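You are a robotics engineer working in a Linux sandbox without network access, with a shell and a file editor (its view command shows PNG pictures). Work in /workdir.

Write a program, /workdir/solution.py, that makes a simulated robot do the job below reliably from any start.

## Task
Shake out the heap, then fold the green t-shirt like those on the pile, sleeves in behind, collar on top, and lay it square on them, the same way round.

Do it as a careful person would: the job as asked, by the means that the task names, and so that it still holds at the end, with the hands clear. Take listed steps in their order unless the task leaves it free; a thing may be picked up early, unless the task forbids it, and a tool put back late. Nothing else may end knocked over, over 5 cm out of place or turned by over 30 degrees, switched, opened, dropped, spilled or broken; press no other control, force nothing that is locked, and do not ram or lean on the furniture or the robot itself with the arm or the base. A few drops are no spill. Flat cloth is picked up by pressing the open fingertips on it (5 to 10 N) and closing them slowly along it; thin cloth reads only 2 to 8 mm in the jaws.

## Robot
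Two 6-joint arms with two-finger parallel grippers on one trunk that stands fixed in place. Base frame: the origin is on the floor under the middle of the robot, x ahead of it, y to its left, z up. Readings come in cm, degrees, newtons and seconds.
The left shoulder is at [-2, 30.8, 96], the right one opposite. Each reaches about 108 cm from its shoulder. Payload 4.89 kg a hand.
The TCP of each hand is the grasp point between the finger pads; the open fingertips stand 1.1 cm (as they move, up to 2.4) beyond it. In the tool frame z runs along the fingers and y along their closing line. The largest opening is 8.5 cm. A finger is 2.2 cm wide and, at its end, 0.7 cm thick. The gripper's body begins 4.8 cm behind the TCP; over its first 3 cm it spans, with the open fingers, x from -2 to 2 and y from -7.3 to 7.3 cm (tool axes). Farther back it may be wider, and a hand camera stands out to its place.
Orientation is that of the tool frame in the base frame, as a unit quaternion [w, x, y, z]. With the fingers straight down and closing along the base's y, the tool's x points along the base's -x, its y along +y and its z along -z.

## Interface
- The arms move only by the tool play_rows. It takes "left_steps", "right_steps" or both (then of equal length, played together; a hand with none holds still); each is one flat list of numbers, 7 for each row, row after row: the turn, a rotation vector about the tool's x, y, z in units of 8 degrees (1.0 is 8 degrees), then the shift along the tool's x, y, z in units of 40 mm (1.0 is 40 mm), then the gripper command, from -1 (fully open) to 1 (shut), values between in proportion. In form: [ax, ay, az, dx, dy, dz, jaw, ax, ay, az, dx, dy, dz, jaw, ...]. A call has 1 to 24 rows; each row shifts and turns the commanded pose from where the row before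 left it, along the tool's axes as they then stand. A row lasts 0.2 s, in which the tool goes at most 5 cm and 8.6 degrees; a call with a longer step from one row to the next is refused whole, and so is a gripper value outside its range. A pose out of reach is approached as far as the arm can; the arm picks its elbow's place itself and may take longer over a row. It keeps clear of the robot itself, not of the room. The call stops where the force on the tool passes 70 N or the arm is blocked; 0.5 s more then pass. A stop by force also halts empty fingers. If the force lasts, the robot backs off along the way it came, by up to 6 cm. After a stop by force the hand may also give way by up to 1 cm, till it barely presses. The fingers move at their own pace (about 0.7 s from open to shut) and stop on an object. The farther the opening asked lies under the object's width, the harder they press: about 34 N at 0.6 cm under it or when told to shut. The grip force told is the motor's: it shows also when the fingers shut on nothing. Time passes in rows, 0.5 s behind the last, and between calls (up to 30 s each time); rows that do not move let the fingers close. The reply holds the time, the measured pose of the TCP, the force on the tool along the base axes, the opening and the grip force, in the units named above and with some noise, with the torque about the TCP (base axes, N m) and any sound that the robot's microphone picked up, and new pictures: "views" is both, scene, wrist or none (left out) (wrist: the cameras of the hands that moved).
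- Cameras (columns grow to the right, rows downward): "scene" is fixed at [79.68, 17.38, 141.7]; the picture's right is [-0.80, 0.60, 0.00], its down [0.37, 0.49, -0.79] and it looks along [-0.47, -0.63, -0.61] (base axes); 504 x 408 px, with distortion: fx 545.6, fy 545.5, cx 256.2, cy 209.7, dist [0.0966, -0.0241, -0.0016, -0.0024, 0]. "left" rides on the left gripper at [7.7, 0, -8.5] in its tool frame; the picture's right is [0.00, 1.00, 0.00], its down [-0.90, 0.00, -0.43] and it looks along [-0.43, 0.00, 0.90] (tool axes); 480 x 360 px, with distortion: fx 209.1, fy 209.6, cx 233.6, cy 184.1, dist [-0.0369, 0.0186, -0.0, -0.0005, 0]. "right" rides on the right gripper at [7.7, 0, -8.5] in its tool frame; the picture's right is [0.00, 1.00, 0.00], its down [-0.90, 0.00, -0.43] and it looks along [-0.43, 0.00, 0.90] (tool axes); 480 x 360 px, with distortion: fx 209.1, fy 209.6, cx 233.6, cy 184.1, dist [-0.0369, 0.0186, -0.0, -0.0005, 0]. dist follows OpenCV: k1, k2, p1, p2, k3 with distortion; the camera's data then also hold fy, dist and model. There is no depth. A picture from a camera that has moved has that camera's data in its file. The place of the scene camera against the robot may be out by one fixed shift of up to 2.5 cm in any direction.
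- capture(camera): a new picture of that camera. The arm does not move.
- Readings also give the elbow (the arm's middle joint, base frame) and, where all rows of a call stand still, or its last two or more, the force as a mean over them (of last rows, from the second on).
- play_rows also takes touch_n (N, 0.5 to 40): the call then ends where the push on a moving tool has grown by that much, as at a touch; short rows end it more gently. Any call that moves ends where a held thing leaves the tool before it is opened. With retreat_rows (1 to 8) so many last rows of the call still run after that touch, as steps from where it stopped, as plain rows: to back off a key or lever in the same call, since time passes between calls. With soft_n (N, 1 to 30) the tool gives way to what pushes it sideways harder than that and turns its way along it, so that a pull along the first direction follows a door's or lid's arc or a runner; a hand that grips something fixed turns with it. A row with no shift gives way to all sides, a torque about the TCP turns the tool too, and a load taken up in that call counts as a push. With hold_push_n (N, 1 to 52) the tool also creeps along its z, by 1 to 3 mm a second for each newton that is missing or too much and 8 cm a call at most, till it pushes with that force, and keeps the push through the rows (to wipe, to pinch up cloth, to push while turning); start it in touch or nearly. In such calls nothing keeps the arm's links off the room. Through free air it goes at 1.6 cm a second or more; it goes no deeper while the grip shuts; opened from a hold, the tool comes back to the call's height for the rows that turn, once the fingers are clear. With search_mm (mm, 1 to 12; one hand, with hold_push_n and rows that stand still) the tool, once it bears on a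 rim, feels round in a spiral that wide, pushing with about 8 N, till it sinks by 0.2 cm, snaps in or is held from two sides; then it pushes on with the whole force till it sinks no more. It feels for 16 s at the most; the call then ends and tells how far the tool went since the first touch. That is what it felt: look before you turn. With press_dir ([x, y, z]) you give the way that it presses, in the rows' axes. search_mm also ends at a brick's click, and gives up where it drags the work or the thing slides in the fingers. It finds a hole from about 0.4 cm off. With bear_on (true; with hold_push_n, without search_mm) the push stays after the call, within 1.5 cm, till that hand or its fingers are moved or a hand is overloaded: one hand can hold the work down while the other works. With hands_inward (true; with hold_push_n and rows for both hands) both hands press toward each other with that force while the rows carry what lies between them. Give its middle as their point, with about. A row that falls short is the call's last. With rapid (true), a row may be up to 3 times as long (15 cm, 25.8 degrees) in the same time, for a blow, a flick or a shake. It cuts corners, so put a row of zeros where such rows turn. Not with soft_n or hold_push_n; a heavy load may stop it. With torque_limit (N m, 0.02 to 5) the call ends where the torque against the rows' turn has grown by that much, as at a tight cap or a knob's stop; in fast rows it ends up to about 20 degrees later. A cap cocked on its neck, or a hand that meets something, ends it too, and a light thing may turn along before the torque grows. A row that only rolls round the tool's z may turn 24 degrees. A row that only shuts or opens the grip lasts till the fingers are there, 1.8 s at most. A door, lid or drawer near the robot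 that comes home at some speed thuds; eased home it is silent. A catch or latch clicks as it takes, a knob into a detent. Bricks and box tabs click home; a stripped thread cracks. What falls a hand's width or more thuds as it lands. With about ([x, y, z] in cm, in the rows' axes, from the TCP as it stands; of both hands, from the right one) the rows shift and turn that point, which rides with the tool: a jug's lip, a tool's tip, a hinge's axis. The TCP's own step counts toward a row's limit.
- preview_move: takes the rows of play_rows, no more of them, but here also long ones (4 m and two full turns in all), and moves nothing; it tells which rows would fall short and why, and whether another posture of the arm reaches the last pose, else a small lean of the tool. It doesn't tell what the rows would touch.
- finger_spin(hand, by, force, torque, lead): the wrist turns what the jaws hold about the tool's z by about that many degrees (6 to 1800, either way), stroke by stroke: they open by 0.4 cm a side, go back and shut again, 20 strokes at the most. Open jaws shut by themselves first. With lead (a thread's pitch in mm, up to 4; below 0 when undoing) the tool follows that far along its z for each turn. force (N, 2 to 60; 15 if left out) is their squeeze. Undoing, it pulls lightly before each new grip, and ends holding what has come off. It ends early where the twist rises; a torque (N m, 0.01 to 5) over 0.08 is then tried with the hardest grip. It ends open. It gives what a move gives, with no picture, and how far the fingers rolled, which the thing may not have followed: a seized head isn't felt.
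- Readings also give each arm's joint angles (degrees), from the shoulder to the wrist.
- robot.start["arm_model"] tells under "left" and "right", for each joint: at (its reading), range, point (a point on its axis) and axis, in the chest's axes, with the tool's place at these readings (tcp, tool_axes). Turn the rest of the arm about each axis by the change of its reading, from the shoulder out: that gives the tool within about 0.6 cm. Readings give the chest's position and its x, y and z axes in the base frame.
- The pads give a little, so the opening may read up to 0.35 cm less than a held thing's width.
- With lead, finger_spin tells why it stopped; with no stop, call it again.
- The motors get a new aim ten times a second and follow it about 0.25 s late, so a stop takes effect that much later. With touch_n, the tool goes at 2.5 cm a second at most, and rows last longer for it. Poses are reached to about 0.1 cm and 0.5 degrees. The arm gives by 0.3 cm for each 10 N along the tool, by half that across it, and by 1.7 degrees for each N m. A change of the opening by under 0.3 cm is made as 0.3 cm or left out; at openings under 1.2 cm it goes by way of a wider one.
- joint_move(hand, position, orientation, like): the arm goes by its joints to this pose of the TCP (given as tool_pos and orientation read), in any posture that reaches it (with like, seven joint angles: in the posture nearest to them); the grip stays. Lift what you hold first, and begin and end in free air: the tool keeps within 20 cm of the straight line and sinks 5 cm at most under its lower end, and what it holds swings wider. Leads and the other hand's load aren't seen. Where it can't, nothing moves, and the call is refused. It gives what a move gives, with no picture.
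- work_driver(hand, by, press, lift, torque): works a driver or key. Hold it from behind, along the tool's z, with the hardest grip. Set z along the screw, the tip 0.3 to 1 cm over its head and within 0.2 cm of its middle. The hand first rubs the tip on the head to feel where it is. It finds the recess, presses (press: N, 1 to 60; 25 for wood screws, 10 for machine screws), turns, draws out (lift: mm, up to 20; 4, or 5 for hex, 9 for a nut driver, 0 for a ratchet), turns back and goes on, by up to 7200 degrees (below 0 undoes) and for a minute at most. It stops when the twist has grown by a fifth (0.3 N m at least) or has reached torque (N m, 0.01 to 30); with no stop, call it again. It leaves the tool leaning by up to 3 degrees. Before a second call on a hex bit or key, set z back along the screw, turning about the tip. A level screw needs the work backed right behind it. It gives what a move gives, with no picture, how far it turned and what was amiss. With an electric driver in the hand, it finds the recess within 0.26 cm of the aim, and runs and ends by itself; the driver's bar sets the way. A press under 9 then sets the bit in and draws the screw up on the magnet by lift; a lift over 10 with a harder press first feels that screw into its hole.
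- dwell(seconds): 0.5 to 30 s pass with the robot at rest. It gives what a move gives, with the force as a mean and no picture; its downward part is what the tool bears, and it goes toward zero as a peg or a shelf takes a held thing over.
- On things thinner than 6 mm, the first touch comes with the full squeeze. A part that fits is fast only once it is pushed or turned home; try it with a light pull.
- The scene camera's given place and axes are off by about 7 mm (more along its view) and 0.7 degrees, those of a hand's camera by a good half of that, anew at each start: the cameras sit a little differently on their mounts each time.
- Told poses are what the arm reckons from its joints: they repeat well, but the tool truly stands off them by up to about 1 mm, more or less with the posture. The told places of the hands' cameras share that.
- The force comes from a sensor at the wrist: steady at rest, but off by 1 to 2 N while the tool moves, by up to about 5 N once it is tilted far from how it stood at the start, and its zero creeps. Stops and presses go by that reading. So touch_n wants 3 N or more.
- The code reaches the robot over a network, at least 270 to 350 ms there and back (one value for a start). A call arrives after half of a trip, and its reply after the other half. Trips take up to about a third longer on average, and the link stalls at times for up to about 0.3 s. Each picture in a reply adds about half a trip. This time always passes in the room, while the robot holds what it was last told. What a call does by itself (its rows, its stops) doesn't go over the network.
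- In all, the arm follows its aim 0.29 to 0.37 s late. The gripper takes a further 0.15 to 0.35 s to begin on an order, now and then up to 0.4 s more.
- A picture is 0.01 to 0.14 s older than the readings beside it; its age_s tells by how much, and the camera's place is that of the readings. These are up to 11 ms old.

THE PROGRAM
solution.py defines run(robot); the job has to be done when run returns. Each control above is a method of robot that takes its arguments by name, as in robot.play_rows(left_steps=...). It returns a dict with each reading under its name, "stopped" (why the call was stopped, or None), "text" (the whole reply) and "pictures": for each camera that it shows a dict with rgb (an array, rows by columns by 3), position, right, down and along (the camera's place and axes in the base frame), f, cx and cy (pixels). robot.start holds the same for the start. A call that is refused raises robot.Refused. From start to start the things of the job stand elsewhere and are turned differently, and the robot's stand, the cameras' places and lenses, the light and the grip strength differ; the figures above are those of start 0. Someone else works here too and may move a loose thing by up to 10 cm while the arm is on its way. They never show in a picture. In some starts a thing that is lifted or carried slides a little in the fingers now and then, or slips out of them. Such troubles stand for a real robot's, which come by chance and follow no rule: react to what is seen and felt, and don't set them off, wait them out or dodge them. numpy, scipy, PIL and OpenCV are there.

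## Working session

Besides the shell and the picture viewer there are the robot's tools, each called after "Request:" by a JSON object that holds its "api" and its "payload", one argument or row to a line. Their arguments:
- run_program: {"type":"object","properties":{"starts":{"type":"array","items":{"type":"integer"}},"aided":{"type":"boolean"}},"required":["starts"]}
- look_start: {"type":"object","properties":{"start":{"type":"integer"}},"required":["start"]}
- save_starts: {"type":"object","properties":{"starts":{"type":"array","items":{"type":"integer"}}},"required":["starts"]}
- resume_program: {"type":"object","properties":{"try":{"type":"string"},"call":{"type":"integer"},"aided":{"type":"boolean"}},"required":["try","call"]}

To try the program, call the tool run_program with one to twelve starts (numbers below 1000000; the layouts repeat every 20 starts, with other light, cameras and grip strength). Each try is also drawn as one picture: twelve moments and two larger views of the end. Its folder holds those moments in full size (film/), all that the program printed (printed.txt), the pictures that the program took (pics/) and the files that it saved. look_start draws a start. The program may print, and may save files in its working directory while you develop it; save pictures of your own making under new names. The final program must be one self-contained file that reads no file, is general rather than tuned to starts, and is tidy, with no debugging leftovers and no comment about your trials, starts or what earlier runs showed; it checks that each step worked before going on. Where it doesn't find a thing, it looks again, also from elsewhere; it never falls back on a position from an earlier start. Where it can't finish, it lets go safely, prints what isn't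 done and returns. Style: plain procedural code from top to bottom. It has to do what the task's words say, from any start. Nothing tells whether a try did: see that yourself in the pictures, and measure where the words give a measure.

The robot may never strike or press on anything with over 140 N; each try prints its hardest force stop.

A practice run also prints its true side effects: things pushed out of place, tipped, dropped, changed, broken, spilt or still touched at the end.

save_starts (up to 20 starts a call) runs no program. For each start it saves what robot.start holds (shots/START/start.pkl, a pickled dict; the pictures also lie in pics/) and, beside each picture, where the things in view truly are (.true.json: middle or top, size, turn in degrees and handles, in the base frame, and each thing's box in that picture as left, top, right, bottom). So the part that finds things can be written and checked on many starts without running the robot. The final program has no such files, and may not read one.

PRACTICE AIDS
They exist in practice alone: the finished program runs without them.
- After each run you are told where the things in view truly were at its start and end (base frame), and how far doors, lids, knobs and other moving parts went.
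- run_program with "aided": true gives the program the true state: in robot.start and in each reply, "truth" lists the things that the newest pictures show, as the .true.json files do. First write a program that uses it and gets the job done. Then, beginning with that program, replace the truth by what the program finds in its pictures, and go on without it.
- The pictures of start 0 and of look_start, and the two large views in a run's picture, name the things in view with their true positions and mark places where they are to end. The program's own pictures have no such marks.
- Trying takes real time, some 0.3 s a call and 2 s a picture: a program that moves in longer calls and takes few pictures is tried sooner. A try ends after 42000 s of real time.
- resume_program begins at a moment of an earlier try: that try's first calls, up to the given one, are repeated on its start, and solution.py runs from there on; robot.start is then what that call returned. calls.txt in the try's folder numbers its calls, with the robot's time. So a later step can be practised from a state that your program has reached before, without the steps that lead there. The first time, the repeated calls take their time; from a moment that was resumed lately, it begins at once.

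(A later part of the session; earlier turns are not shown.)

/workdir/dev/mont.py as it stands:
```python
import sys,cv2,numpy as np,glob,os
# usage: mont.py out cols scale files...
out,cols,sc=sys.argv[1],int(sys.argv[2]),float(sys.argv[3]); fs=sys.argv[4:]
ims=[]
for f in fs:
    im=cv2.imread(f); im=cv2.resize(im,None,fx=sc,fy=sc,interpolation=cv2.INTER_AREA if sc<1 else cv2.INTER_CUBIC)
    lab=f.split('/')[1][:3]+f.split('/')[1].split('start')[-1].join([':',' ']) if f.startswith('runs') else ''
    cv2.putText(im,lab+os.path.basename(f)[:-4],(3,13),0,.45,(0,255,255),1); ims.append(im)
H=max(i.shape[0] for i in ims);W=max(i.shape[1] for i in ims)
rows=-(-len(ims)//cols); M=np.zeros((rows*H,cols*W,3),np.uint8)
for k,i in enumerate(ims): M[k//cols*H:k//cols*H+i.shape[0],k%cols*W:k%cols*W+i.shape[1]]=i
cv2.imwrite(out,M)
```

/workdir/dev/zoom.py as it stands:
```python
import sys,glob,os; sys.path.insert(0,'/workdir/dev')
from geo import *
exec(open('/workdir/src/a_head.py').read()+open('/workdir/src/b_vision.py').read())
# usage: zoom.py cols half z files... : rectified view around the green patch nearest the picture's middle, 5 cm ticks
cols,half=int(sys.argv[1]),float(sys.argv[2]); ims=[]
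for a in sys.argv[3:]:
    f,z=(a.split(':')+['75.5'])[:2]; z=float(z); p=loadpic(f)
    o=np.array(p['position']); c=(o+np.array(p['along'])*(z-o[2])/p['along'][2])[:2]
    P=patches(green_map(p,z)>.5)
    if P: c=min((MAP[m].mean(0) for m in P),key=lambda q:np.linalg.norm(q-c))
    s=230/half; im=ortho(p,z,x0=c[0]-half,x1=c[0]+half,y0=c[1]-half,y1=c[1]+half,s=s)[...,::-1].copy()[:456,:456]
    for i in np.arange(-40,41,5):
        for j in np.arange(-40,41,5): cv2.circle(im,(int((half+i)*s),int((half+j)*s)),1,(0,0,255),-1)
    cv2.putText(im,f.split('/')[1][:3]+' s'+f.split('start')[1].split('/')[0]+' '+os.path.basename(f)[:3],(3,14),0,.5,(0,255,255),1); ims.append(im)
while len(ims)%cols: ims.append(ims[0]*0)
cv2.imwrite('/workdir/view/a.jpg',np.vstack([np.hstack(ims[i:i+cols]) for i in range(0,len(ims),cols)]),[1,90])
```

```bash
cd /workdir; cat src/a_head.py src/b_vision.py
```

```text
"""Shake out a heaped t-shirt, fold it like the shirts on the pile and lay it on them.

Lengths are in cm and angles in degrees, in the robot's base frame.
"""
import cv2
import numpy as np
from scipy import ndimage, optimize
from scipy.spatial.transform import Rotation

HANDS = ('left', 'right')
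SIDE = {'left': 1, 'right': -1}
ARM_BASE = {'left': np.array([6.0, 42.0, 96.0]), 'right': np.array([6.0, -42.0, 96.0])}
UP = np.array([0.0, 0.0, 1.0])
OPEN, SHUT = 8.5, 0.0
CAMERA = np.array([7.7, 0.0, -8.5])
TILT = 12    # a shirt that hangs by its side stays flat only while its collar end is the lower one
LAST_START = 1300    # seconds after which the job is not begun afresh

# The ways in which a hand may swing and twist away from a wanted orientation to ease the arm.
SWINGS = Rotation.concatenate([
    Rotation.from_rotvec([(a, b, 0) for a in range(-90, 91, 3) for b in range(-90, 91, 3) if np.hypot(a, b) <= 95],
                         degrees=True) * Rotation.from_euler('z', twist, degrees=True)
    for twist in (0, -12, 12, -25, 25)])
SWING_SIZES, SWINGS = np.degrees(SWINGS.magnitude()), SWINGS.as_matrix()

# Half the outline of the flat shirt, as (sideways, up) from the middle of the back of its neck.
OUTLINE = np.array([(0, 0), (4, 0.5), (7.6, 2.2), (9, 0.8), (21, -4.5), (37, -15.3), (29.7, -28), (24.7, -26)])
SLEEVE_TIP = np.array([37, -15.3])
SHIRT_LENGTH = 65.5
COLLAR_SEAM = np.array([(1.2 - 9.6 * np.cos(t), 8.5 * np.sin(t)) for t in np.linspace(-1.35, 1.35, 40)])
PRINT_TO_NECK, PRINT_SLANT = 21.5, 6.3
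TABLE_SIZE = np.array([80.0, 153.0])    # its far edge and its left end stand against walls
BOARD_RIM = np.array([3.6, 3.5])    # how much longer and wider the board is than the shirts on it

# The map on which pictures are laid out, as seen from straight above.
CELL = 0.25
MAP_ORIGIN = np.array([10.0, -80.0])
MAP = MAP_ORIGIN + CELL * np.stack(np.mgrid[:460, :880], axis=-1)

now = {}    # the robot, its latest readings and the openings last asked of its jaws
room = {}   # what has been measured of the table and the pile


class Mishap(Exception):
    """A step did not work out."""


# ---------------------------------------------------------------- geometry

def toward(angle):
    return np.array([np.cos(np.radians(angle)), np.sin(np.radians(angle))])


def angle_of(vector):
    return np.degrees(np.arctan2(vector[1], vector[0]))


def wrap(angle, around=0, period=360):
    return (angle - around + period / 2) % period - period / 2 + around


def frame(angle):
    return np.column_stack([toward(angle), toward(angle + 90)])


def unit(vector):
    return np.asarray(vector, float) / np.linalg.norm(vector)


def point(xy, z):
    return np.array([xy[0], xy[1], z], float)


# ---------------------------------------------------------------- seeing

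def sample(picture, image, points):
    """The image's values where the points (rows x columns x 3) show; NaN where the hand hides them."""
    axes = np.array([picture['right'], picture['down'], picture['along']], np.float32)
    local = (points - np.array(picture['position'])).astype(np.float32) @ axes.T
    depth = np.maximum(local[..., 2], 0.1)
    x, y = np.clip(local[..., 0] / depth, -2, 2), np.clip(local[..., 1] / depth, -2, 2)
    k1, k2, p1, p2, k3 = picture['dist']
    r2 = x * x + y * y
    gain = 1 + r2 * (k1 + r2 * (k2 + r2 * k3))
    column = (x * gain + 2 * p1 * x * y + p2 * (r2 + 2 * x * x)) * picture['f'] + picture['cx']
    row = (y * gain + p1 * (r2 + 2 * y * y) + 2 * p2 * x * y) * picture['fy'] + picture['cy']
    values = cv2.remap(image, column.astype(np.float32), row.astype(np.float32), cv2.INTER_LINEAR,
                       borderValue=np.nan)
    values[(y > 0.6) | ((y > 0.12) & (np.abs(x) > 0.33)) | (r2 > 2.5) | (depth < 5)] = np.nan
    return values


def green_image(picture):
    """About 1 on the green cloth and 0 elsewhere."""
    red, green, blue = cv2.split(np.log(cv2.GaussianBlur(picture['rgb'].astype(np.float32), (3, 3), 0) + 8))
    tint = green - 0.6 * red - 0.4 * blue
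    tint[blue > green + 0.12] = 0
    return np.clip((tint - 0.03) / 0.31, 0, 1)


def level(z):
    return np.dstack([MAP, np.full(MAP.shape[:2], z)])


def green_map(picture, z):
    return sample(picture, green_image(picture), level(z))


def at(cells, places):
    """A map's values at these places."""
    return ndimage.map_coordinates(cells, np.moveaxis(places - MAP_ORIGIN, -1, 0) / CELL, order=1, mode='nearest')


def depth_in(mask):
    return ndimage.distance_transform_edt(mask) * CELL


def near(xy, radius):
    return np.linalg.norm(MAP - xy, axis=-1) < radius


def patches(mask):
    """The sizeable connected parts of a mask with their holes filled, the largest first."""
    labels, count = ndimage.label(cv2.morphologyEx(mask.astype(np.uint8), cv2.MORPH_OPEN, np.ones((3, 3))))
    areas = np.bincount(labels.ravel())[1:] * CELL ** 2
    return [ndimage.binary_fill_holes(labels == k + 1) for k in np.argsort(-areas) if areas[k] > 100]


def box_of(mask, near_angle=0):
    """Middle, angle, size (along that angle, across it) and fullness of the rectangle a patch forms."""
    points = MAP[mask]
    angle = wrap(cv2.minAreaRect(points.astype(np.float32))[2], near_angle, 90)
    for _ in range(2):
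        local = points @ frame(angle)
        low, high = local.min(axis=0), local.max(axis=0)
        stations = np.linspace(0.8 * low[0] + 0.2 * high[0], 0.2 * low[0] + 0.8 * high[0], 12)
        cuts = [local[np.abs(local[:, 0] - station) < 0.5, 1] for station in stations]
        sides = np.array([(cut.min(), cut.max()) for cut in cuts])
        turn = np.degrees(np.arctan(np.polyfit(stations, sides.mean(axis=1), 1)[0]))
        angle += turn
    angle -= turn
    across = np.median(sides, axis=0)
    along = np.percentile(local[:, 0], [0.5, 99.5])
    size = np.array([along[1] - along[0], across[1] - across[0]]) + CELL
    middle = frame(angle) @ [along.mean(), across.mean()]
    inside = (np.abs((points - middle) @ frame(angle)) < size / 2 + 1).all(axis=1)
    fullness = min(inside.sum() * CELL ** 2 / size.prod(), inside.mean())
    return {'middle': middle, 'angle': angle, 'size': size, 'fullness': fullness}


def within(box, margin):
    local = (MAP - box['middle']) @ frame(box['angle'])
    return (np.abs(local) < box['size'] / 2 + margin).all(axis=-1)


def table_edge(pictures, axis, inside, stretch):
    """Going down one axis from a place on the table, the first straight step in brightness."""
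    places = np.arange(inside, inside - 75, -CELL)
    grid = np.meshgrid(places, np.arange(*stretch, 0.5), indexing='ij')
    points = np.dstack([grid[axis], grid[1 - axis], np.full(grid[0].shape, room['table'])])
    steps = []
    for picture in pictures:
        light = np.log(picture['rgb'].astype(np.float32).mean(axis=2) + 10)
        light[green_image(picture) > 0.4] = np.nan
        light = sample(picture, light, points)
        steps.append(light[6:] - light[:-6])
    steps = np.ma.masked_invalid(np.hstack(steps))
    strength = np.abs(np.ma.median(steps, axis=1).filled(0)) * (steps.count(axis=1) > 25)
    strength = ndimage.gaussian_filter1d(strength, 2)
    if strength.max() < 0.08:
        raise Mishap('an edge of the table is not to be seen')
    first = np.argmax(strength > min(0.12, 0.5 * strength.max()))
    return places[3 + first + np.argmax(strength[first:first + 10])]


def shirt_patch(picture):
    """The loose shirt's patch on the table (None if there is none), and which cells were in view."""
    green = green_map(picture, room['table'] + 0.8)
    found = patches((green > 0.5) & ~within(room['pile'], 3))
    return (found[0] if found else None), np.isfinite(green)


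def outermost(mask, middle, bias):
    """A place on the table just inside the patch's tip that is farthest from the middle, biased one way."""
    usable = (depth_in(mask) >= 1.3) & (MAP[..., 0] < 96)
    usable &= (MAP[..., 1] > room['right_edge'] + 2.5) & (MAP[..., 0] > max(room['near_edge'] + 2.5, 28))
    if not usable.any():
        raise Mishap('no part of the shirt can be pinched')
    places = MAP[usable]
    score = np.linalg.norm(places - middle, axis=1) + (places - middle) @ bias
    return places[near(places[np.argmax(score)], 3)[usable] & (score > score.max() - 0.8)].mean(axis=0)


def outline_points(side):
    """Points along the neck, both shoulders and one sleeve, and the outward normals there."""
    corners = np.vstack([OUTLINE[4:0:-1] * (-1, 1), OUTLINE])
    points, normals = [], []
    for a, b in zip(corners, corners[1:]):
        count = int(np.ceil(np.linalg.norm(b - a)))
        points += [a + (b - a) * (k + 0.5) / count for k in range(count)]
        normals += [unit((a[1] - b[1], b[0] - a[0]))] * count
    return np.array(points)[:, ::-1] * (1, side), np.array(normals)[:, ::-1] * (1, side)


def fit_shoulders(mask, seen):
    """Neck, direction of the collar, side of the spread sleeve and the share of the outline that fits."""
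    depth = depth_in(mask) - depth_in(~mask)
    coarse = np.where(mask, 1, -1 * seen)[::4, ::4].astype(np.float32)
    best = (-np.inf,)
    for side in (1, -1):
        points, normals = outline_points(side)
        for angle in range(0, 360, 5):
            kernel = np.zeros((91, 91), np.float32)
            for offset in (-2.5, -1.2, 1.2, 2.5):
                cells = np.rint((points + offset * normals) @ frame(angle).T).astype(int) + 45
                np.add.at(kernel, tuple(cells.T), -np.sign(offset))
            score = cv2.filter2D(coarse, -1, kernel, borderType=cv2.BORDER_CONSTANT)
            if score.max() > best[0]:
                best = (score.max(), MAP_ORIGIN + np.unravel_index(np.argmax(score), score.shape), angle, side)
    _, neck, angle, side = best
    points = outline_points(side)[0]

    def misfit(guess):
        return at(depth, guess[:2] + points @ frame(guess[2]).T)

    result = optimize.least_squares(misfit, [*neck, angle], loss='cauchy', f_scale=0.5, diff_step=1e-3).x
    return result[:2], result[2], side, np.mean(np.abs(misfit(result)) < 1.2)


def print_on(picture, z, mask):
    """The area of the white print inside a patch, the print's middle and the line on which it stands upright."""
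    green = np.nan_to_num(green_map(picture, z), nan=1)
    white = np.clip(1 - green / 0.7, 0, 1) * (depth_in(mask) > 2)
    if white.sum() < 100:
        return 0, None, None
    places, weights = MAP[white > 0], white[white > 0]
    shortest = np.linalg.eigh(np.cov(places.T, aweights=weights))[1][:, 0]
    return white.sum() * CELL ** 2, np.average(places, axis=0, weights=weights), angle_of(shortest) + PRINT_SLANT


def creases(picture, z):
    """How much darker the green cloth is at each cell than round about it."""
    light = np.log(picture['rgb'][..., 1].astype(np.float32) + 8)
    light[ndimage.minimum_filter(green_image(picture), 3) < 0.55] = np.nan
    light = sample(picture, light, level(z))
    known = np.isfinite(light).astype(np.float32)
    fine, broad = (cv2.GaussianBlur(np.nan_to_num(light), (0, 0), blur) / (cv2.GaussianBlur(known, (0, 0), blur) + 1e-6)
                   for blur in (1, 4))
    return (broad - fine) * known


def front_of(picture, z, mask):
    """The neck of the shirt in a patch and the way its collar points; None unless print and collar both show."""
    area, middle, upright = print_on(picture, z, mask)
    if area < 25:
        return None
    dark = creases(picture, z)
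    fits = []
    for angle in (upright, upright + 180):
        necks = middle + PRINT_TO_NECK * toward(angle) + CELL * np.mgrid[-14:15, -14:15].reshape(2, -1).T
        seams = at(dark, necks[:, None] + COLLAR_SEAM @ frame(angle).T)
        best = np.argmax(np.clip(seams, -0.02, 0.02).mean(axis=1))
        fits.append((np.mean(seams[best] > 0.008), necks[best], angle))
    share, neck, angle = max(fits, key=lambda fit: fit[0])
    now['share'] = share, min(f[0] for f in fits), area    #DBG
    if share < 0.8:
        return None
    return neck, wrap(angle + wrap(angle_of(neck - middle) + 1.3 - angle) / 2)


def span(mask, origin, angle, axis, station):
    """In the frame at an origin and angle: where a patch begins and ends along one axis, at a station on the other."""
    local = (MAP[mask] - origin) @ frame(angle)
    band = local[np.abs(local[:, 1 - axis] - station) < 1, axis]
    if len(band) < 20:
        raise Mishap('the shirt does not lie where it was laid')
    return band.min(), band.max()


def lowest_tip(pictures, hold):
    """The lowest point of the cloth hanging from a hold, carved from several views; None if unseen."""
    x, y, z = np.meshgrid(np.arange(-22, 22, 0.5) + hold[0], np.arange(-22, 22, 0.5) + hold[1],
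                          np.arange(room['table'] + 7, hold[2] - 40, 0.5), indexing='ij')
    points = np.stack([x, y, z], axis=-1).reshape(-1, x.shape[2], 3)
    solid = np.all([sample(p, green_image(p), points) > 0.5 for p in pictures], axis=0).reshape(x.shape)
    labels, count = ndimage.label(solid, np.ones((3, 3, 3)))
    if count == 0 or solid.sum() < 500:
        return None
    body = points.reshape(*x.shape, 3)[labels == 1 + np.argmax(np.bincount(labels.ravel())[1:])]
    away = unit((hold - np.mean([picture['position'] for picture in pictures], axis=0))[:2])
    rank = body[:, 2] + 0.3 * body[:, :2] @ away    # the carved shape trails off behind the cloth
    tip = body[rank < rank.min() + 0.6]
    return point(tip.mean(axis=0), tip[:, 2].min())
```

```bash
cd /workdir; cat src/c_motion.py src/d_pile.py
```

```text
# ---------------------------------------------------------------- moving

def pose(hand):
    w, x, y, z = now['reading'][hand + '_orientation']
    return np.array(now['reading'][hand + '_tool_pos'], float), Rotation.from_quat([x, y, z, w]).as_matrix()


def tool(yaw, lean=0, lean_to=None):
    """Fingers down and closing square to the yaw, then swung out by the lean (toward the yaw by default)."""
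    x, y = toward(yaw if lean_to is None else lean_to)
    swing = Rotation.from_rotvec([lean * y, -lean * x, 0], degrees=True)
    return (swing * Rotation.from_euler('z', yaw, degrees=True)).as_matrix() @ np.diag([-1.0, 1.0, -1.0])


def bearing(hand, xy):
    return angle_of(np.asarray(xy)[:2] - ARM_BASE[hand][:2])


def posture(hand, position, tools):
    """For each of these orientations: the wrist's place, the arm's stretch, the wrist's bend and the hand's roll."""
    wrist = position - 24.2 * tools[:, :, 2] - ARM_BASE[hand]
    radius = np.maximum(np.hypot(wrist[:, 0], wrist[:, 1]), 13.3)
    swivel = np.arctan2(wrist[:, 1], wrist[:, 0]) + SIDE[hand] * np.arcsin(13.3 / radius)
    outward = np.column_stack([np.cos(swivel), np.sin(swivel), 0 * swivel])
    link = np.cross(tools[:, :, 2], np.cross(UP, outward))
    bend = np.maximum(np.linalg.norm(link, axis=1), 1e-6)
    link /= bend[:, None]
    forearm_end = wrist - 10 * link
    stretch = np.hypot((forearm_end * outward).sum(axis=1), forearm_end[:, 2])
    roll = np.degrees(np.arctan2(-(link * tools[:, :, 1]).sum(axis=1), -(link * tools[:, :, 0]).sum(axis=1)))
    return wrist, stretch, bend, roll


def strain(hand, position, tools):
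    """By how much each of these orientations would take the arm past its limits; 0 where it is at ease."""
    wrist, stretch, bend, roll = posture(hand, position, tools)
    rolled = posture(hand, pose(hand)[0], pose(hand)[1][None])[3]
    roll = np.abs(np.where(np.abs(roll - rolled) > 270, wrap(roll, rolled), roll))    # it cannot roll through its stop
    fingers, radius = tools[:, :, 2], np.hypot(wrist[:, 0], wrist[:, 1])
    floor = min(position[2] - 2.4, room['table'] + 6)
    camera = position + tools @ CAMERA
    knuckle = position - 8 * fingers + 7 * np.abs(tools[:, :, 1])
    farthest = np.max([camera + 3, knuckle, wrist + ARM_BASE[hand] + 5], axis=0)[:, :2]
    knuckle_z = position[2] - 6.5 * np.abs(tools[:, 2, 1]) - 7.5 * tools[:, 2, 2]
    excess = [stretch - 79.5, 21 - stretch, 19 - radius, (roll - 165) / 5, (0.45 - bend) * 30,
              floor + 3.5 - camera[:, 2], floor + 1.5 - knuckle_z, *(farthest + 1.5 - room['walls']).T]
    return np.maximum(excess, 0).sum(axis=0)


def eased(hand, position, wanted):
    """The pose at this position whose orientation is nearest to the wanted one and within reach."""
    if strain(hand, position, wanted[None])[0] == 0:
        return position, wanted
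    options = SWINGS @ wanted
    return position, options[np.argmin(SWING_SIZES + 40 * strain(hand, position, options))]


def place(hand, xy, height, yaw, lean=0, lean_to=None):
    return eased(hand, point(xy, room['table'] + height), tool(yaw, lean, lean_to))


def in_reach(hand, xy, height, yaw):
    position, orientation = place(hand, xy, height, yaw)
    return strain(hand, position, orientation[None])[0] < 0.5


def play(paths, views=None, **options):
    """Run each hand through its list of (position, orientation, opening), one row to each."""
    count = len(next(iter(paths.values())))
    for first in range(0, count, 24):
        steps = {}
        for hand, path in paths.items():
            position, orientation = path[first - 1][:2] if first else pose(hand)
            rows = []
            for next_position, next_orientation, opening in path[first:first + 24]:
                turn = Rotation.from_matrix(orientation.T @ next_orientation).as_rotvec(degrees=True)
                rows += [*turn / 8, *orientation.T @ (next_position - position) / 4, 1 - 2 * opening / OPEN]
                position, orientation = next_position, next_orientation
                now[hand] = opening
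            steps[hand + '_steps'] = [float(value) for value in rows]
        if views and first + 24 >= count:
            steps['views'] = views
        now['reading'] = now['robot'].play_rows(**steps, **options)
        if now['reading']['stopped']:
            if 'touch_n' in options:
                return
            raise Mishap(now['reading']['stopped'])
        for hand, path in paths.items():
            if np.linalg.norm(pose(hand)[0] - path[first:first + 24][-1][0]) > 4 and not options:
                raise Mishap(f'the {hand} hand fell short')


def move(step=4.0, turn=7.5, opening=None, **options):
    """Take the hands named together through their lists of poses, at most step cm to a row."""
    ways = {hand: [pose(hand)] + options.pop(hand) for hand in HANDS if hand in options}
    paths = {hand: [] for hand in ways}
    for leg in range(len(next(iter(ways.values()))) - 1):
        shifts = {hand: way[leg + 1][0] - way[leg][0] for hand, way in ways.items()}
        turns = {hand: Rotation.from_matrix(way[leg][1].T @ way[leg + 1][1]).as_rotvec(degrees=True)
                 for hand, way in ways.items()}
        count = int(np.ceil(max(1, *(np.linalg.norm(shift) / step for shift in shifts.values()),
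                                *(np.linalg.norm(angle) / turn for angle in turns.values()))))
        for hand, way in ways.items():
            position, orientation = way[leg]
            for share in np.arange(1, count + 1) / count:
                rolled = orientation @ Rotation.from_rotvec(turns[hand] * share, degrees=True).as_matrix()
                paths[hand].append((position + shifts[hand] * share, rolled, now[hand] if opening is None else opening))
    play(paths, **options)
    for hand, way in ways.items():    #DBG
        if np.linalg.norm(pose(hand)[0] - way[-1][0]) > 0.9 and 'touch_n' not in options: log('  short', hand, pose(hand)[0], way[-1][0])    #DBG


def gap(hand):
    return now['reading'][hand + '_finger_gap']


def squeeze(hand):
    return now['reading'][hand + '_grasp_force']


def holding(hand):
    return now[hand] == SHUT and gap(hand) > 0.08


def check_hold(hands):
    if not all(holding(hand) for hand in hands):
        raise Mishap('the cloth is not in the fingers')


def set_jaws(openings):
    play({hand: [(*pose(hand), opening)] for hand, opening in openings.items()})


def tighten(hands):
    """The jaws can come to rest on soft cloth with little force: ease them open and shut them again."""
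    if any(gap(hand) > 1.1 for hand in hands):
        set_jaws({hand: SHUT for hand in hands})
    for _ in range(2):
        slack = [hand for hand in hands if holding(hand) and squeeze(hand) < 8]
        if slack:
            show('slack')    #DBG
            set_jaws({hand: gap(hand) + 0.35 for hand in slack})
            set_jaws({hand: SHUT for hand in slack})


def pinch(spots, opening=4.5, height=0):
    """Pinch up the cloth at each hand's spot (place, yaw, lean, way of the lean) by pressing on it and closing."""
    for _ in range(2):
        ways = {}
        for hand, (xy, *stance) in spots.items():
            orientation = place(hand, xy, height + 2, *stance)[1]
            ways[hand] = [eased(hand, point(xy, room['table'] + height) - back * orientation[:, 2], orientation)
                          for back in (12, 3.3)]
        move(opening=opening, **ways)
        closing = [opening] * 4 + [0.6 * opening, SHUT, SHUT]
        play({hand: [(pose(hand)[0] + 0.06 * (k % 2 == 0) * pose(hand)[1][:, 0], pose(hand)[1], width)
                     for k, width in enumerate(closing)] for hand in spots}, hold_push_n=7)
        tighten(list(spots))
        show('pinched')    #DBG
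        spots = {hand: spot for hand, spot in spots.items() if not holding(hand)}
        if not spots:
            return
        set_jaws({hand: opening for hand in spots})
    raise Mishap('the fingers closed on nothing')


def release(hands, opening=2.5, drift=0):
    """Open the jaws a little and draw back; once clear of the cloth, drift away from the robot."""
    set_jaws({hand: opening for hand in hands})
    move(step=4.5, **{hand: [eased(hand, pose(hand)[0] - back * pose(hand)[1][:, 2] + (out, 0, 0), pose(hand)[1])
                             for back, out in ((1, 0), (2.5, 0), (5, 0.2 * drift), (8, 0.6 * drift), (11, drift))]
                      for hand in hands})


def shake(hands, stroke, times):
    paths = {}
    for hand in hands:
        position, orientation = pose(hand)
        paths[hand] = [(position - UP * drop, orientation, SHUT) for drop in (stroke, stroke, 0, 0)] * times
    play(paths, rapid=True)
    check_hold(hands)


def view_pose(hand, xy, height):
    """The pose that puts the hand's camera as nearly above a place as the arm allows."""
    homeward = unit(ARM_BASE[hand][:2] - xy)
    for back in range(0, 80, 2):
        eye = point(xy + back * homeward, room['table'] + height)
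        orientation = tool(0, np.degrees(np.arctan2(xy[0] - eye[0], height)) - 10)
        if strain(hand, eye - orientation @ CAMERA, orientation[None])[0] == 0:
            break
    return eye - orientation @ CAMERA, orientation


def snap(hand):
    return now['robot'].capture(camera=hand)['pictures'][hand]


def look(hand, xy, height):
    """A picture from above a place."""
    move(opening=OPEN, **{hand: [view_pose(hand, np.asarray(xy, float), height)]})
    return snap(hand)


def parked(hand):
    return place(hand, (48, 62 if hand == 'left' else min(-35, room['right_edge'] - 10)), 42, 0)


def park(hand):
    """Take a hand out of the way, untwisting its wrist first."""
    position = pose(hand)[0]
    if np.linalg.norm(position - parked(hand)[0]) > 2:
        halfway = (2 * position + parked(hand)[0]) / 3
        height = max(halfway[2] - room['table'], 30)
        move(opening=OPEN, **{hand: [place(hand, halfway, height, bearing(hand, halfway)), parked(hand)]})


def feel(xy, z):
    """The height of what the left hand meets on its way down from z."""
    position, orientation = eased('left', point(xy, z), tool(0))
    move(left=[(position, orientation)])
    move(left=[(position - 22 * UP, orientation)], step=0.7, touch_n=4)
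    if not now['reading']['stopped']:
        raise Mishap('nothing was felt under the hand')
    position = pose('left')[0]
    show('felt')    #DBG
    move(left=[(position + 12 * UP, orientation)])
    return position[2] - 1.1 - 5 * abs(orientation[2, 1])

# ---------------------------------------------------------------- the table and the pile

def survey():
    """Find the pile and the heap, and measure the table and the pile."""
    for y in (10, 40, -15):
        pictures = []
        for x in (66, 44):
            move(**{hand: [view_pose(hand, np.array([x, y + 33 * SIDE[hand]]), 66)] for hand in HANDS})
            pictures += [snap(hand) for hand in HANDS]
        green = np.any([green_map(picture, room['table'] + 3) > 0.5 for picture in pictures], axis=0)
        boxes = [box_of(patch) for patch in patches(green)]
        if len(boxes) >= 2:
            break
    else:
        raise Mishap('the heap and the pile are not both in sight')
    pile, heap = sorted(boxes[:2], key=lambda box: -box['fullness'] * box['size'].prod())
    room['pile'], room['shirt'] = pile, heap['middle']
    room['pile_top'] = feel(pile['middle'], 95)
    room['table'] = feel(pile['middle'] + 29 * unit(heap['middle'] - pile['middle']), room['pile_top'] + 8)

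    x, y = heap['middle']
    room['right_edge'] = table_edge(pictures, 1, y + 15, (x - 35, x + 30))
    room['near_edge'] = table_edge(pictures, 0, x, (room['right_edge'] + 3, room['right_edge'] + 55))
    room['walls'] = TABLE_SIZE + (room['near_edge'], room['right_edge'])
    room['clear'] = y + 18
    room['pile'] = pile = measure_pile(pile)
    room['size'], room['home'] = pile['size'], np.array([*pile['middle'], pile['angle']])
    log('SURVEY', {k: v for k, v in room.items() if k != 'home'})    #DBG


def measure_pile(expected):
    """The rectangle that the pile forms, its angle that of the collars, looked for near where it is expected."""
    middle = expected['middle']
    for height in (54, 68, 44):
        picture = look('left', middle, height)
        found = patches((green_map(picture, room['pile_top'] - 1) > 0.5) & (MAP[..., 1] > room['clear']))
        found = [patch for patch in found if patch.sum() * CELL ** 2 > 500]
        if found:
            patch = min(found, key=lambda patch: np.linalg.norm(MAP[patch].mean(axis=0) - middle))
            front = front_of(picture, room['pile_top'], patch)
            box = box_of(patch, wrap(front[1], -50) if front else expected['angle'])
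            log('  pile', box, front, now.get('share'), pile_truth())    #DBG
            sure = box['fullness'] > 0.88 and (front or 'home' in room)
            if np.linalg.norm(box['middle'] - middle) < 12 and (sure or height == 44):
                return box
            middle = box['middle']
    raise Mishap('the pile is not where it was')


def pushes(start, end, count=4, slack=0):
    """For poses (x, y, angle) of the pile's board: the cost of sliding it from start to end in one arc
    (infinite if the left hand cannot), and the places (as x + iy) and headings of the pushing fingers.

    The board rubs on its four corners; the sum of that friction tells which side to push, and where."""
    start, end = start[..., None, :], end[..., None, :]
    origin, chord = start[..., 0] + 1j * start[..., 1], (end - start)[..., :2] @ [1, 1j]
    facing, turn = np.exp(1j * np.radians(start[..., 2])), 1j * np.radians((end - start)[..., 2] + 1e-3)
    half_length, half_width = (room['size'] + BOARD_RIM) / 2
    corners = half_length * np.array([1, 1, -1, -1]) + 1j * half_width * np.array([1, -1, 1, -1])
    rubs = chord * turn / np.expm1(turn) / facing + turn * corners
    travel = np.abs(rubs).mean(axis=-1)
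    rubs /= np.abs(rubs)
    force, moment = rubs.sum(axis=-1, keepdims=True), (corners.conj() * rubs).imag.sum(axis=-1, keepdims=True)
    quarter = np.rint(np.angle(force) * 2 / np.pi)
    force = force / 1j ** quarter + 1e-6
    depth, breadth = np.where(quarter % 2, half_width, half_length), np.where(quarter % 2, half_length, half_width)
    lever, slant = -(moment + depth * force.imag) / force.real, np.abs(np.angle(force, deg=True))

    turns = turn * np.linspace(0, 1, count)
    middles, facings = origin + chord * np.expm1(turns) / np.expm1(turn), facing * np.exp(turns)
    headings = facings * 1j ** quarter
    fingers = middles + headings * (-depth - 0.7 + 1j * np.clip(lever, 6 - breadth, breadth - 6))
    reach = np.abs(fingers - 5 * headings - complex(*ARM_BASE['left'][:2]))
    rim = middles[..., None] + facings[..., None] * corners
    possible = (slant < 20 + 6 * slack) & (np.abs(lever) < breadth - 4 + 2 * slack)
    possible = possible & (reach > 35 - 3 * slack) & (reach < 86 + 2.5 * slack)
    for extent in (rim + 2 + 2j, fingers[..., None] + 10 + 10j, (fingers - 13 * headings)[..., None] + 4 + 4j):
        possible &= (extent.real.max(axis=-1) < room['walls'][0]) & (extent.imag.max(axis=-1) < room['walls'][1])
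    possible &= rim.real.min(axis=-1) > room['near_edge'] - 1 - 2 * slack
    possible &= (rim.imag.min(axis=-1) > room['clear'] - 2 * slack) & (fingers.imag > room['clear'] + 5)
    return np.where(possible.all(axis=-1), travel + 0.5 * slant[..., 0], np.inf), fingers, np.angle(headings, deg=True)


def next_stop(here, goal):
    """The board's pose after the first of the fewest pushes that take it to the goal; None if there are none."""
    nudges = np.mgrid[-1:2, -1:2, -1:2].reshape(3, -1).T
    stops = goal + nudges * (1, 1, 3)
    cost = pushes(here, stops, slack=1)[0] + 8 * np.abs(nudges).sum(axis=1)
    if np.isinf(cost.min()):
        low, high = min(here[2], goal[2], -90) - 30, max(here[2], goal[2], 20) + 26
        stops = np.mgrid[36:90:3, -10:105:3, low:high:10].reshape(3, -1).T
        first, last = pushes(here, stops, slack=0.5)[0], pushes(stops, goal)[0]
        cost = first + last
        if np.isinf(cost.min()):
            after, before = np.argsort(first)[:600:2], np.argsort(last)[:600:2]
            cost[after] = first[after] + (pushes(stops[after, None], stops[before])[0] + last[before]).min(axis=1)
    return stops[np.argmin(cost)] if np.isfinite(cost.min()) else None


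def push(here, stop):
    """Push the board from one pose to another with the left hand's open fingers against its rim.
    Gives the pose in which it should then be."""
    _, places, headings = pushes(here, stop, 12)
    places = np.column_stack([places.real, places.imag])
    spin = 180 * (np.abs(wrap(headings - [bearing('left', xy) for xy in places])).max() > 155)

    def finger(k, back, height):
        return (point(places[k] - back * toward(headings[k]), room['table'] + height),
                tool(headings[k] + spin, 10, headings[k]))

    start = finger(0, 3.5, 0)[0]
    move(opening=OPEN, left=[place('left', start, 26, headings[0] + spin), finger(0, 3.5, 14), finger(0, 3.5, 8.5)])
    move(step=0.7, touch_n=8, left=[finger(0, 3.5, 1.35)])
    show('down')    #DBG
    if pose('left')[0][2] > room['table'] + 1.8:
        move(left=[finger(0, 3.5, 14), place('left', start, 30, headings[0] + spin)])
        return here
    move(step=2.2, left=[finger(k, 0, 1.35) for k in range(12)])
    show('pushed')    #DBG
    move(left=[finger(-1, 3, 2.7), finger(-1, 3, 14), place('left', places[-1], 30, headings[-1] + spin)])
    return stop


def slide_pile(goal, tolerance):
    """Slide the pile on its board to a pose (x, y, angle). Tells if it got there."""
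    for attempt in range(9):
        here = np.array([*room['pile']['middle'], room['pile']['angle']])
        if (np.abs(here - goal) < tolerance).all():
            return True
        stop = next_stop(here, np.asarray(goal, float))
        log('PUSH from', here, 'to', np.asarray(goal, float), 'via', stop)    #DBG
        if stop is None or attempt == 8:
            return False
        stop = push(here, stop)
        room['pile'] = measure_pile({'middle': stop[:2], 'angle': stop[2]})


def find_pile():
    room['pile'] = measure_pile(room['pile'])
```

```bash
cd /workdir; cat src/e_fold.py; cat src/dbg.py
```

```text
# ---------------------------------------------------------------- the shirt

def hem_line():
    """Where the hem is to lie while the shirt is spread across the table, collar to the left."""
    return max(room['right_edge'] + 2, -31)


def work_pose():
    """Where the pile is to stand for the last fold: collar to the right, where both hands reach all of it."""
    y = max(hem_line() + 55, 37)
    x = ARM_BASE['right'][0] + np.sqrt(max(101 ** 2 - (y - 11 - ARM_BASE['right'][1]) ** 2, 0)) - 19
    return np.array([max(room['near_edge'] + 17, np.clip(x, 44, 52)), y, -90])


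def make_room():
    """Turn the pile and slide it to the left until the spread shirt fits beside it."""
    if not slide_pile((work_pose()[0], hem_line() + 90, -90), (3, 2.5, 8)):
        raise Mishap('there is no room to spread the shirt')


def find_shirt():
    """A picture that shows the loose shirt on the table, its patch and the cells in view; None if there is none."""
    for xy in (room['shirt'], (58, hem_line() + 15), (58, hem_line() + 55)):
        picture = look('left', xy, 64)
        mask, seen = shirt_patch(picture)
        if mask is not None:
            room['shirt'] = MAP[mask].mean(axis=0)
            return picture, mask, seen
    return None


def find_corner():
    """Where to take the shirt up: at the tip of its left sleeve if that lies spread, else at an outermost corner."""
    found = find_shirt()
    if not found:
        raise Mishap('the shirt is not in sight')
    picture, mask, seen = found
    bias = 0.4 * toward(45)
    if mask.sum() * CELL ** 2 > 1300:
        neck, angle, _, share = fit_shoulders(mask, seen)
        face_up = print_on(picture, room['table'] + 0.7, mask)[0] > 20
        tip = neck + frame(angle) @ (SLEEVE_TIP[1], -SLEEVE_TIP[0] if face_up else SLEEVE_TIP[0])
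        log('  spread', neck, angle, share, face_up, tip)    #DBG
        if share > 0.75 and (mask & near(tip, 8)).any():
            bias = 4 * unit(tip - room['shirt'])
    corner = outermost(mask, room['shirt'], bias)
    mask, _ = shirt_patch(look('left', corner, 40))
    if mask is None:
        raise Mishap('the shirt is no longer where it was')
    return outermost(mask & near(corner, 15), room['shirt'], bias)


def shake_out():
    """Lift the shirt by a corner, shake it, take its lowest corner as well and shake it spread out."""
    corner = find_corner()
    T = tshow('corner'); log('CORNER', corner, corner - np.array(T['own_corners'][2][:2]) if T else None)    #DBG
    pinch({'left': (corner, 0)})
    top = np.array([62, max(hem_line() + 26, 5)])
    left_yaw, right_yaw = bearing('left', top), bearing('right', top)
    viewpoints = [place('right', top - (0, 5) - 26 * toward(yaw), 37, yaw, 60) for yaw in right_yaw + (-25, 30, 0)]
    move(left=[place('left', corner, 21, 0), place('left', (60, hem_line() + 26), 56, 0),
               place('left', top, 97, left_yaw, 80)], right=[pose('right'), pose('right'), viewpoints[0]])
    show('high')    #DBG
    for _ in range(3):
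        shake(['left'], 14, 2)
        now['reading'] = now['robot'].dwell(seconds=1)
        pictures = []
        for viewpoint in viewpoints:
            move(right=[viewpoint])
            pictures.append(snap('right'))
        tip = lowest_tip(pictures, pose('left')[0])
        T = tshow('hang'); log('TIP', tip, tip - np.array(T['own_corners'][0]) if T and tip is not None else None)    #DBG
        if tip is None:
            continue
        grasp = tool(right_yaw, 62)
        approach = [eased('right', tip + 2.6 * UP + depth * grasp[:, 2], grasp) for depth in (-12, 2.5)]
        move(step=3, right=approach)
        set_jaws({'right': SHUT})
        tighten(['right'])
        show('air grasp')    #DBG
        if holding('right'):
            break
        move(opening=OPEN, right=[approach[0], viewpoints[0]])
    check_hold(HANDS)

    half = np.linalg.norm(pose('left')[0] - pose('right')[0]) / 2
    start, end = (pose('left')[0] + pose('right')[0]) / 2, point((52, hem_line() + 22), room['table'] + 58)
    ways = {hand: [] for hand in HANDS}
    for share in (1 / 3, 2 / 3, 1):
        arm = np.array([0, *toward(90 * (1 - share))]) * (half - (1 if share == 1 else 3))
        for hand, yaw, lean in (('left', left_yaw * (1 - share), 80 - 40 * share),
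                                ('right', right_yaw * (1 - share) + 90 * share, 70 - 30 * share)):
            position = start + (end - start) * share + SIDE[hand] * arm
            ways[hand].append(eased(hand, position, tool(yaw, lean, bearing(hand, position))))
    move(**ways)
    show('spread')    #DBG
    shake(HANDS, 10, 1)


def lay_diagonal():
    """Lay the spread shirt down away from the robot; the right hand keeps the hem.
    Gives the neck's place and the way the collar points."""
    x = max(room['near_edge'] + 4, 37)
    track = [(0, 49), (16.5, 32), (33, 17), (44.7, 10)]
    move(step=3.5, **{hand: [place(hand, (x + out, pose(hand)[0][1]), height, yaw) for out, height in track]
                      for hand, yaw in (('left', 0), ('right', 90))})
    check_hold(HANDS)
    release(['left'], 3)
    room['shirt'] = np.array([x + 17, hem_line() + 34])
    mask, seen = shirt_patch(look('left', room['shirt'], 58))
    if mask is None:
        raise Mishap('the shirt is not in sight')
    neck, angle, side, share = fit_shoulders(mask, seen)
    T = tshow('diag'); log('DIAG', neck, angle, side, share, neck - np.array(T['neck'][:2]) if T else None)    #DBG
    if share < 0.75 or side < 0 or abs(wrap(angle - 137)) > 30:
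        raise Mishap('the shirt has not fallen open')
    return neck, angle


def ends_of(middle, angle, half, leans=(0, 0)):
    """The spots of both hands on a line that runs at an angle from the right hand to the left, wrists apart."""
    return {hand: (middle + SIDE[hand] * half * toward(angle), max(angle, 15) + 90 + 90 * SIDE[hand],
                   lean, -90 * SIDE[hand]) for hand, lean in zip(HANDS, leans)}


def line_between(left, right):
    return (left[:2] + right[:2]) / 2, wrap(angle_of(left - right), 90), np.linalg.norm((left - right)[:2]) / 2


def held_line():
    return line_between(pose('left')[0], pose('right')[0])


def carry(stations, half, step, leans=(0, 0), tilt=0):
    """Carry the line between the hands through stations of (middle, angle, height), its left end up by the tilt."""
    ways = {hand: [] for hand in HANDS}
    half, rise = half * toward(tilt)
    for middle, angle, height in stations:
        for hand, (xy, *stance) in ends_of(np.asarray(middle, float), angle, half, leans).items():
            ways[hand].append(place(hand, xy, height + SIDE[hand] * rise, *stance))
    move(step=step, turn=7, **ways)
    check_hold(HANDS)


def lay_flat(neck, angle):
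    """Take the end of the free shoulder as well as the hem, and lay the shirt open toward the robot."""
    shoulder, yaw, half = neck + frame(angle) @ (-7.2, 21.5), wrap(angle - 180), 28.75
    pinch({'left': (shoulder, yaw)})
    x, y = max(room['near_edge'] + 3, min(37, room['walls'][0] - 63)), hem_line() + 1 + half
    hem = pose('right')[0][:2]
    move(left=[place('left', shoulder, 22, yaw), place('left', (shoulder + (70, y + half)) / 2, 48, (yaw - 90) / 2),
               place('left', (70, y + half - 2), 64, -90)],
         right=[place('right', hem, 28, 90), place('right', (hem + (70, y - half)) / 2, 50, 90),
                place('right', (70, y - half), 64, 90)])
    carry([((70, y), 90, 64)], half, 1)
    show('side hold')    #DBG
    shake(HANDS, 4, 2)
    out = min(60, room['walls'][0] - 4 - x)
    while out > 45 and not all(in_reach(hand, (x + out, y + SIDE[hand] * half), 60, -90 * SIDE[hand]) for hand in HANDS):
        out -= 1
    track = [(out, 63), (out, 59), (out - 10, 52), (out / 2, out / 2 + 1), (8, 8.5), (0, 3.2)]
    carry([((x + dx, y), 90, height) for dx, height in track], half, 3.5)
    release(HANDS, 3)
    log('out', out)    #DBG
    room['shirt'] = np.array([x + 24, y + 7])


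def see_front(height):
    """The patch of the shirt that lies face up on the table, its neck and the way its collar points."""
    for shift in (0, 8):
        picture = look('left', room['shirt'] + (0, shift), height - shift)
        mask, _ = shirt_patch(picture)
        front = mask is not None and front_of(picture, room['table'] + 1, mask)
        T = tshow('front'); log('FRONT', front, now.get('share'), front[0] - np.array(T['neck'][:2]) if T and front else None)    #DBG
        if front:
            return mask, *front
    raise Mishap('the shirt does not show its print and collar')


def fold_across():
    """Pinch both sides of the open shirt half way up and lift them, so that the lower half hangs behind.
    Turn it collar to the right and lay it down folded."""
    mask, neck, angle = see_front(66)
    down = -SHIRT_LENGTH / 2 - 0.35
    far, close = span(mask, neck, angle, 1, down)
    log('FLAT', far, close, [span(mask, neck, angle, 0, v) for v in (-16, 0, 16)])    #DBG
    if not (-27 < far < -18 and 18 < close < 27):
        raise Mishap('the shirt does not lie open')
    ends = [neck + frame(angle) @ (down, across) for across in (far + 2.5, close - 2.5)]
    move(left=[place('left', ends[0], 30, -90)])
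    pinch(ends_of(*line_between(*ends)))
    start, first, half = held_line()
    fold, last = np.array([max(room['near_edge'] + 19, 55), max(hem_line() + 33, 15)]), 175
    ahead = toward(last + 90)
    lifted = start + (2, -3)
    carry([(start + (1, -1), first + 4, 9), (start + (2, -2), first + 14, 24), (lifted, first + 30, 41)],
          half, 3, (10, 25))
    half += np.clip(20.5 - half, 0.2, 0.8)
    carry([(lifted + (fold + 38 * ahead - lifted) * share, first + 30 + (last - first - 30) * share, 41)
           for share in np.arange(1, 7) / 6], half, 3.5, (15, 15))
    now['reading'] = now['robot'].dwell(seconds=1)
    show('cross hang'); snap('scene'); tshow('cross hang')    #DBG
    track = [(38, 36), (28.5, 27), (19, 18), (9.5, 9), (3, 4.5), (0, 3.2)]
    carry([(fold + out * ahead, last, height) for out, height in track], half, 2.5, (15, 15))
    release(HANDS)
    room['shirt'] = fold + 18 * ahead
    park('right')


def find_fold_line():
    """On the half-folded shirt: the neck, the way the collar points and the length from the neck to the fold."""
    mask, neck, angle = see_front(56)
    length = -span(mask, neck, angle, 0, -12)[0]
    room['clear'] = MAP[mask][:, 1].max() + 0.5
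    log('HALF', [span(mask, neck, angle, 0, v) for v in (-18, -12, 0, 12, 18)], span(mask, neck, angle, 1, -30), 'clear', room['clear'])    #DBG
    if abs(length - room['size'][0]) > 2.5 or abs(wrap(angle + 90)) > 15:
        raise Mishap('the cross fold has not come out right')
    return neck, angle, length


def bring_pile():
    """Slide the pile up to the half-folded shirt. Where someone has shifted it, it belongs that much farther on."""
    before = room['pile']['middle']
    find_pile()
    if np.linalg.norm(room['pile']['middle'] - before) > 2.5:
        room['home'][:2] += room['pile']['middle'] - before
        log('PILE SHIFTED', room['pile']['middle'] - before)    #DBG
    if not slide_pile((work_pose()[0], room['clear'] + room['size'][0] / 2 + 3.5, -90), (2, 2, 7)):
        raise Mishap('the pile could not be brought within reach')


def pinch_fold_line(neck, angle, length):
    """Pinch the half-folded shirt through all layers at both ends of the line on which its near side is to fold."""
    half_width = room['size'][1] / 2
    fold = neck + frame(angle) @ (2.2 - length, 0.95 - half_width)
    move(left=[place('left', fold, 30, -90)])
    for attempt in range(3):    # each pinch gathers some cloth, so the next lies farther out as well as farther down
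        down = min(-3, SHIRT_LENGTH - 2 * length - 1.9) - 1.5 * attempt
        spots = ends_of(*line_between(fold, neck + frame(angle) @ (down, 0.5 - half_width - 1.8 * attempt)))
        pinch({hand: spot for hand, spot in spots.items() if not holding(hand)}, 7)
        if gap('right') > max(0.46, 0.6 - 0.006 * squeeze('right')):    # thick enough to hold the hem as well
            return
        release(['right'], 7)
    raise Mishap('the shoulder and the hem could not be pinched together')


def fold_sides(neck, angle, length):
    """Lift the half-folded shirt by one side's fold line, so that this side hangs behind, and lay it
    on the pile in a Z, so that the other side ends up behind too."""
    pinch_fold_line(neck, angle, length)
    start, first, half = held_line()
    pile, base = room['pile'], room['pile_top'] - room['table']
    along = length / 2 + 0.3 + (start - neck) @ toward(angle)
    inset = room['size'][1] / 2 - 3.1
    turn = room['size'][1] / 2 + inset + 2.2
    away, last, leans = toward(first - 90), pile['angle'] + 180, (15, 15)

    def over_pile(out, height, tilt=0):
        shift = along + height * np.sin(np.radians(tilt)), out - inset
        return pile['middle'] + frame(pile['angle']) @ shift, last + tilt, base + height

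    carry([(start + 5 * away, first, 13), (start + 14 * away, first, 36)], half, 3.5, leans)
    room['loaded'] = True
    half += 0.4
    carry([(start + 20 * away, first, base + 56), over_pile(2 * turn - 51, 56, TILT)], half, 3.5, leans, TILT)
    now['reading'] = now['robot'].dwell(seconds=1)
    show('over'); snap('scene'); tshow('over')    #DBG
    carry([over_pile(2 * turn + 1.9 - height, height, TILT) for height in (46, 36, turn + 3)], half, 2.5, leans, TILT)
    carry([over_pile(turn + 1.9, turn)], half, 2.5, leans)
    carry([over_pile(turn - 6.1, turn - 1), over_pile(6, 8), over_pile(0, 4.3)], half, 2.5, leans)
    show('laid')    #DBG
    release(HANDS, drift=7)
    room['clear'] = room['right_edge']
    park('right')


def inspect():
    """Make sure that the shirt lies smooth and square on the pile, its collar in the middle on top."""
    pile, z = room['pile'], room['pile_top'] + 2
    picture = look('left', pile['middle'], 56)
    found = patches((green_map(picture, z - 1) > 0.5) & within(pile, 15))
    front = found and front_of(picture, z, found[0])
    tshow('stacked'); log('STACK', front, now.get('share'), pile_truth())    #DBG
    look('left', pile['middle'] + (0, 30), 28); move(left=[place('left', pile['middle'] + (0, 30), 35, 0)])    #DBG
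    if not front:
        raise Mishap('the collar does not show on top of the folded shirt')
    neck = (front[0] - pile['middle']) @ frame(pile['angle']) - (room['size'][0] / 2, 0)
    beyond = np.abs((MAP[found[0]] - pile['middle']) @ frame(pile['angle'])).max(axis=0) - room['size'] / 2
    rough = ((np.abs(creases(picture, z)) > 0.07) & (depth_in(found[0]) > 2.5)).sum() * CELL ** 2
    local = (MAP[found[0]] - pile['middle']) @ frame(pile['angle']); log('   neck', neck, 'turn', wrap(front[1] - pile['angle']), 'out', local.min(axis=0) + room['size'] / 2, local.max(axis=0) - room['size'] / 2, 'rough', rough)    #DBG
    if np.abs(neck).max() > 2.5 or abs(wrap(front[1] - pile['angle'])) > 7 or beyond.max() > 3 or rough > 15:
        raise Mishap('the folded shirt does not lie smooth and square on the pile')


# ---------------------------------------------------------------- starting afresh

def put_down(hand):
    """Lay the shirt that hangs from a hand on the bare table, so that the part held comes to lie outermost."""
    start = np.array([max(room['near_edge'] + 18, 48), hem_line() + 12])
    end = np.array([min(room['near_edge'] + 52, 74), min(hem_line() + 45, room['pile']['middle'][1] - 32, 25)])
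    here = pose(hand)[0]
    stations = [(here, max(here[2] - room['table'], 45)), ((here[:2] + start) / 2, 72), (start, 72),
                (start, np.linalg.norm(end - start) + 4), (end, 4)]
    move(**{hand: [place(hand, xy, height, bearing(hand, xy)) for xy, height in stations]})
    room['shirt'] = (start + end) / 2


def lift_off(hand):
    if now[hand] == SHUT or pose(hand)[0][2] < room['table'] + 20:
        release([hand], max(now[hand], 3))


def outcome(step, *arguments):
    """Run a step. Gives what went wrong in it, or None."""
    try:
        step(*arguments)
    except (Mishap, now['robot'].Refused) as mishap:
        show('MISHAP ' + step.__name__ + ': ' + str(mishap)); snap('scene'); tshow()    #DBG
        return str(mishap)
    return None


def let_go():
    """Put down what the hands still hold, by the right hand if it can be, and take them out of the way."""
    keeper = next((hand for hand in HANDS[::-1] if holding(hand)), None)
    for hand in sorted(HANDS, key=lambda hand: hand == keeper):
        for step in [put_down] * (hand == keeper) + [lift_off, park]:
            trouble = outcome(step, hand) and outcome(step, hand)
            if trouble:
                print(f'The {hand} hand did not get clear: {trouble}.')


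def free_pile():
    """Take the shirt off the pile if it has come to lie on it or against it, and see where both then are."""
    for _ in range(3):
        found = find_shirt()
        if found and not (found[1] & within(room['pile'], 4.5)).any():
            room['clear'], room['loaded'] = MAP[found[1]][:, 1].max() + 0.5, False
            find_pile()
            return
        if found:
            pinch({'left': (outermost(found[1], room['pile']['middle'], np.zeros(2)), 0)})
        elif room['loaded']:
            pinch({'left': (room['pile']['middle'], 0)}, height=room['pile_top'] - room['table'] + 3)
        else:
            raise Mishap('the shirt is not in sight')
        let_go()
    raise Mishap('the shirt could not be taken off the pile')


# ---------------------------------------------------------------- the job

def fold_shirt():
    make_room()
    shake_out()
    lay_flat(*lay_diagonal())
    fold_across()
    fold_line = find_fold_line()
    bring_pile()
    fold_sides(*fold_line)
    inspect()


def return_pile():
    room['clear'] = min(room['clear'], room['home'][1] - 45)
    if not slide_pile(room['home'], (2.2, 2.2, 7)):
        raise Mishap('the pile is not back in its place')
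    park('left')


def trouble_in(*steps):
    """Run the steps; if one of them fails, let go safely and tell why."""
    for step in steps:
        trouble = outcome(step)
        if trouble:
            let_go()
            return trouble
    return None


def run(robot):
    now.update(robot=robot, reading=robot.start, left=OPEN, right=OPEN)
    room.update(table=75.0, walls=np.array([95.0, 100.0]), right_edge=-25.0, loaded=False)
    trouble = trouble_in(survey) and trouble_in(survey)
    if trouble:
        print(f'Nothing is done: {trouble}.')
        return
    trouble = trouble_in(let_go, fold_shirt)
    for _ in range(7):
        if not trouble or now['reading']['t'] > LAST_START:
            break
        trouble = trouble_in(free_pile, fold_shirt)
    if trouble:
        print(f'The shirt is not folded neatly on the pile: {trouble}.')
    trouble = trouble_in(return_pile) and trouble_in(find_pile, return_pile)
    if trouble:
        print(f'The pile is not back where it stood: {trouble}.')
    show('END')    #DBG

# debugging
np.set_printoptions(precision=2, suppress=True)
def log(*a):
    with open('log.txt','a') as f: print(*[round(float(x),2) if isinstance(x,(float,np.floating)) else ({k:(round(float(v),2) if isinstance(v,(float,np.floating)) else v) for k,v in x.items()} if isinstance(x,dict) else x) for x in a],file=f)
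def show(tag=''):
    r=now['reading']
    log(tag,'t',r['t'],*[f"| {h[0]} {r[h+'_tool_pos']} F{r[h+'_wrist_force']} gap {r[h+'_finger_gap']} g {r[h+'_grasp_force']} j {r[h+'_joint angles'][-1]}" for h in HANDS])
_snap=snap
def snap(hand):
    r=now['robot'].capture(camera=hand); now['truth']=r.get('truth') or []
    return r['pictures'][hand]
def truth():
    for t in now.get('truth',[]):
        if 'neck' in t: return t
def tshow(tag=''):
    t=truth()
    if t: log('   T',tag,'own',t['own_corners'],'neck',t['neck'],'open',t['lies_open'],'top',t['top_z'],'corners',t.get('corners'))
    return t
def pile_truth():
    P=[t for t in now.get('truth',[]) if t['name'].startswith('folded')]
    if P:
        t=max(P,key=lambda t:t['centre'][2]); return t['centre'],t['yaw']+90
```

```bash
cd /workdir; cat dev/stk.py; python3 dev/stk.py runs/020*; ls view | head -30
```

```text
import sys,glob,os,json
top=[];side=[]
for d in sys.argv[1:]:
    fs=[f for f in sorted(glob.glob(d+'/pics/*_left.json')) if 'true' not in f]; H=[json.load(open(f))['position'][2]-74 for f in fs]
    for k in range(len(fs)-1):
        if abs(H[k]-56)<.6 and abs(H[k+1]-28)<.6: top.append(fs[k][:-4]+'png:80.5'); side.append(fs[k+1][:-4]+'png')
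os.system('python3 dev/zoom.py 4 24 '+' '.join(top)); os.system('python3 dev/mont.py view/b.jpg 4 1 '+' '.join(side))
a.jpg
b.jpg
c.jpg
o.jpg
starts0.jpg
starts1.jpg
starts2.jpg
starts3.jpg
```

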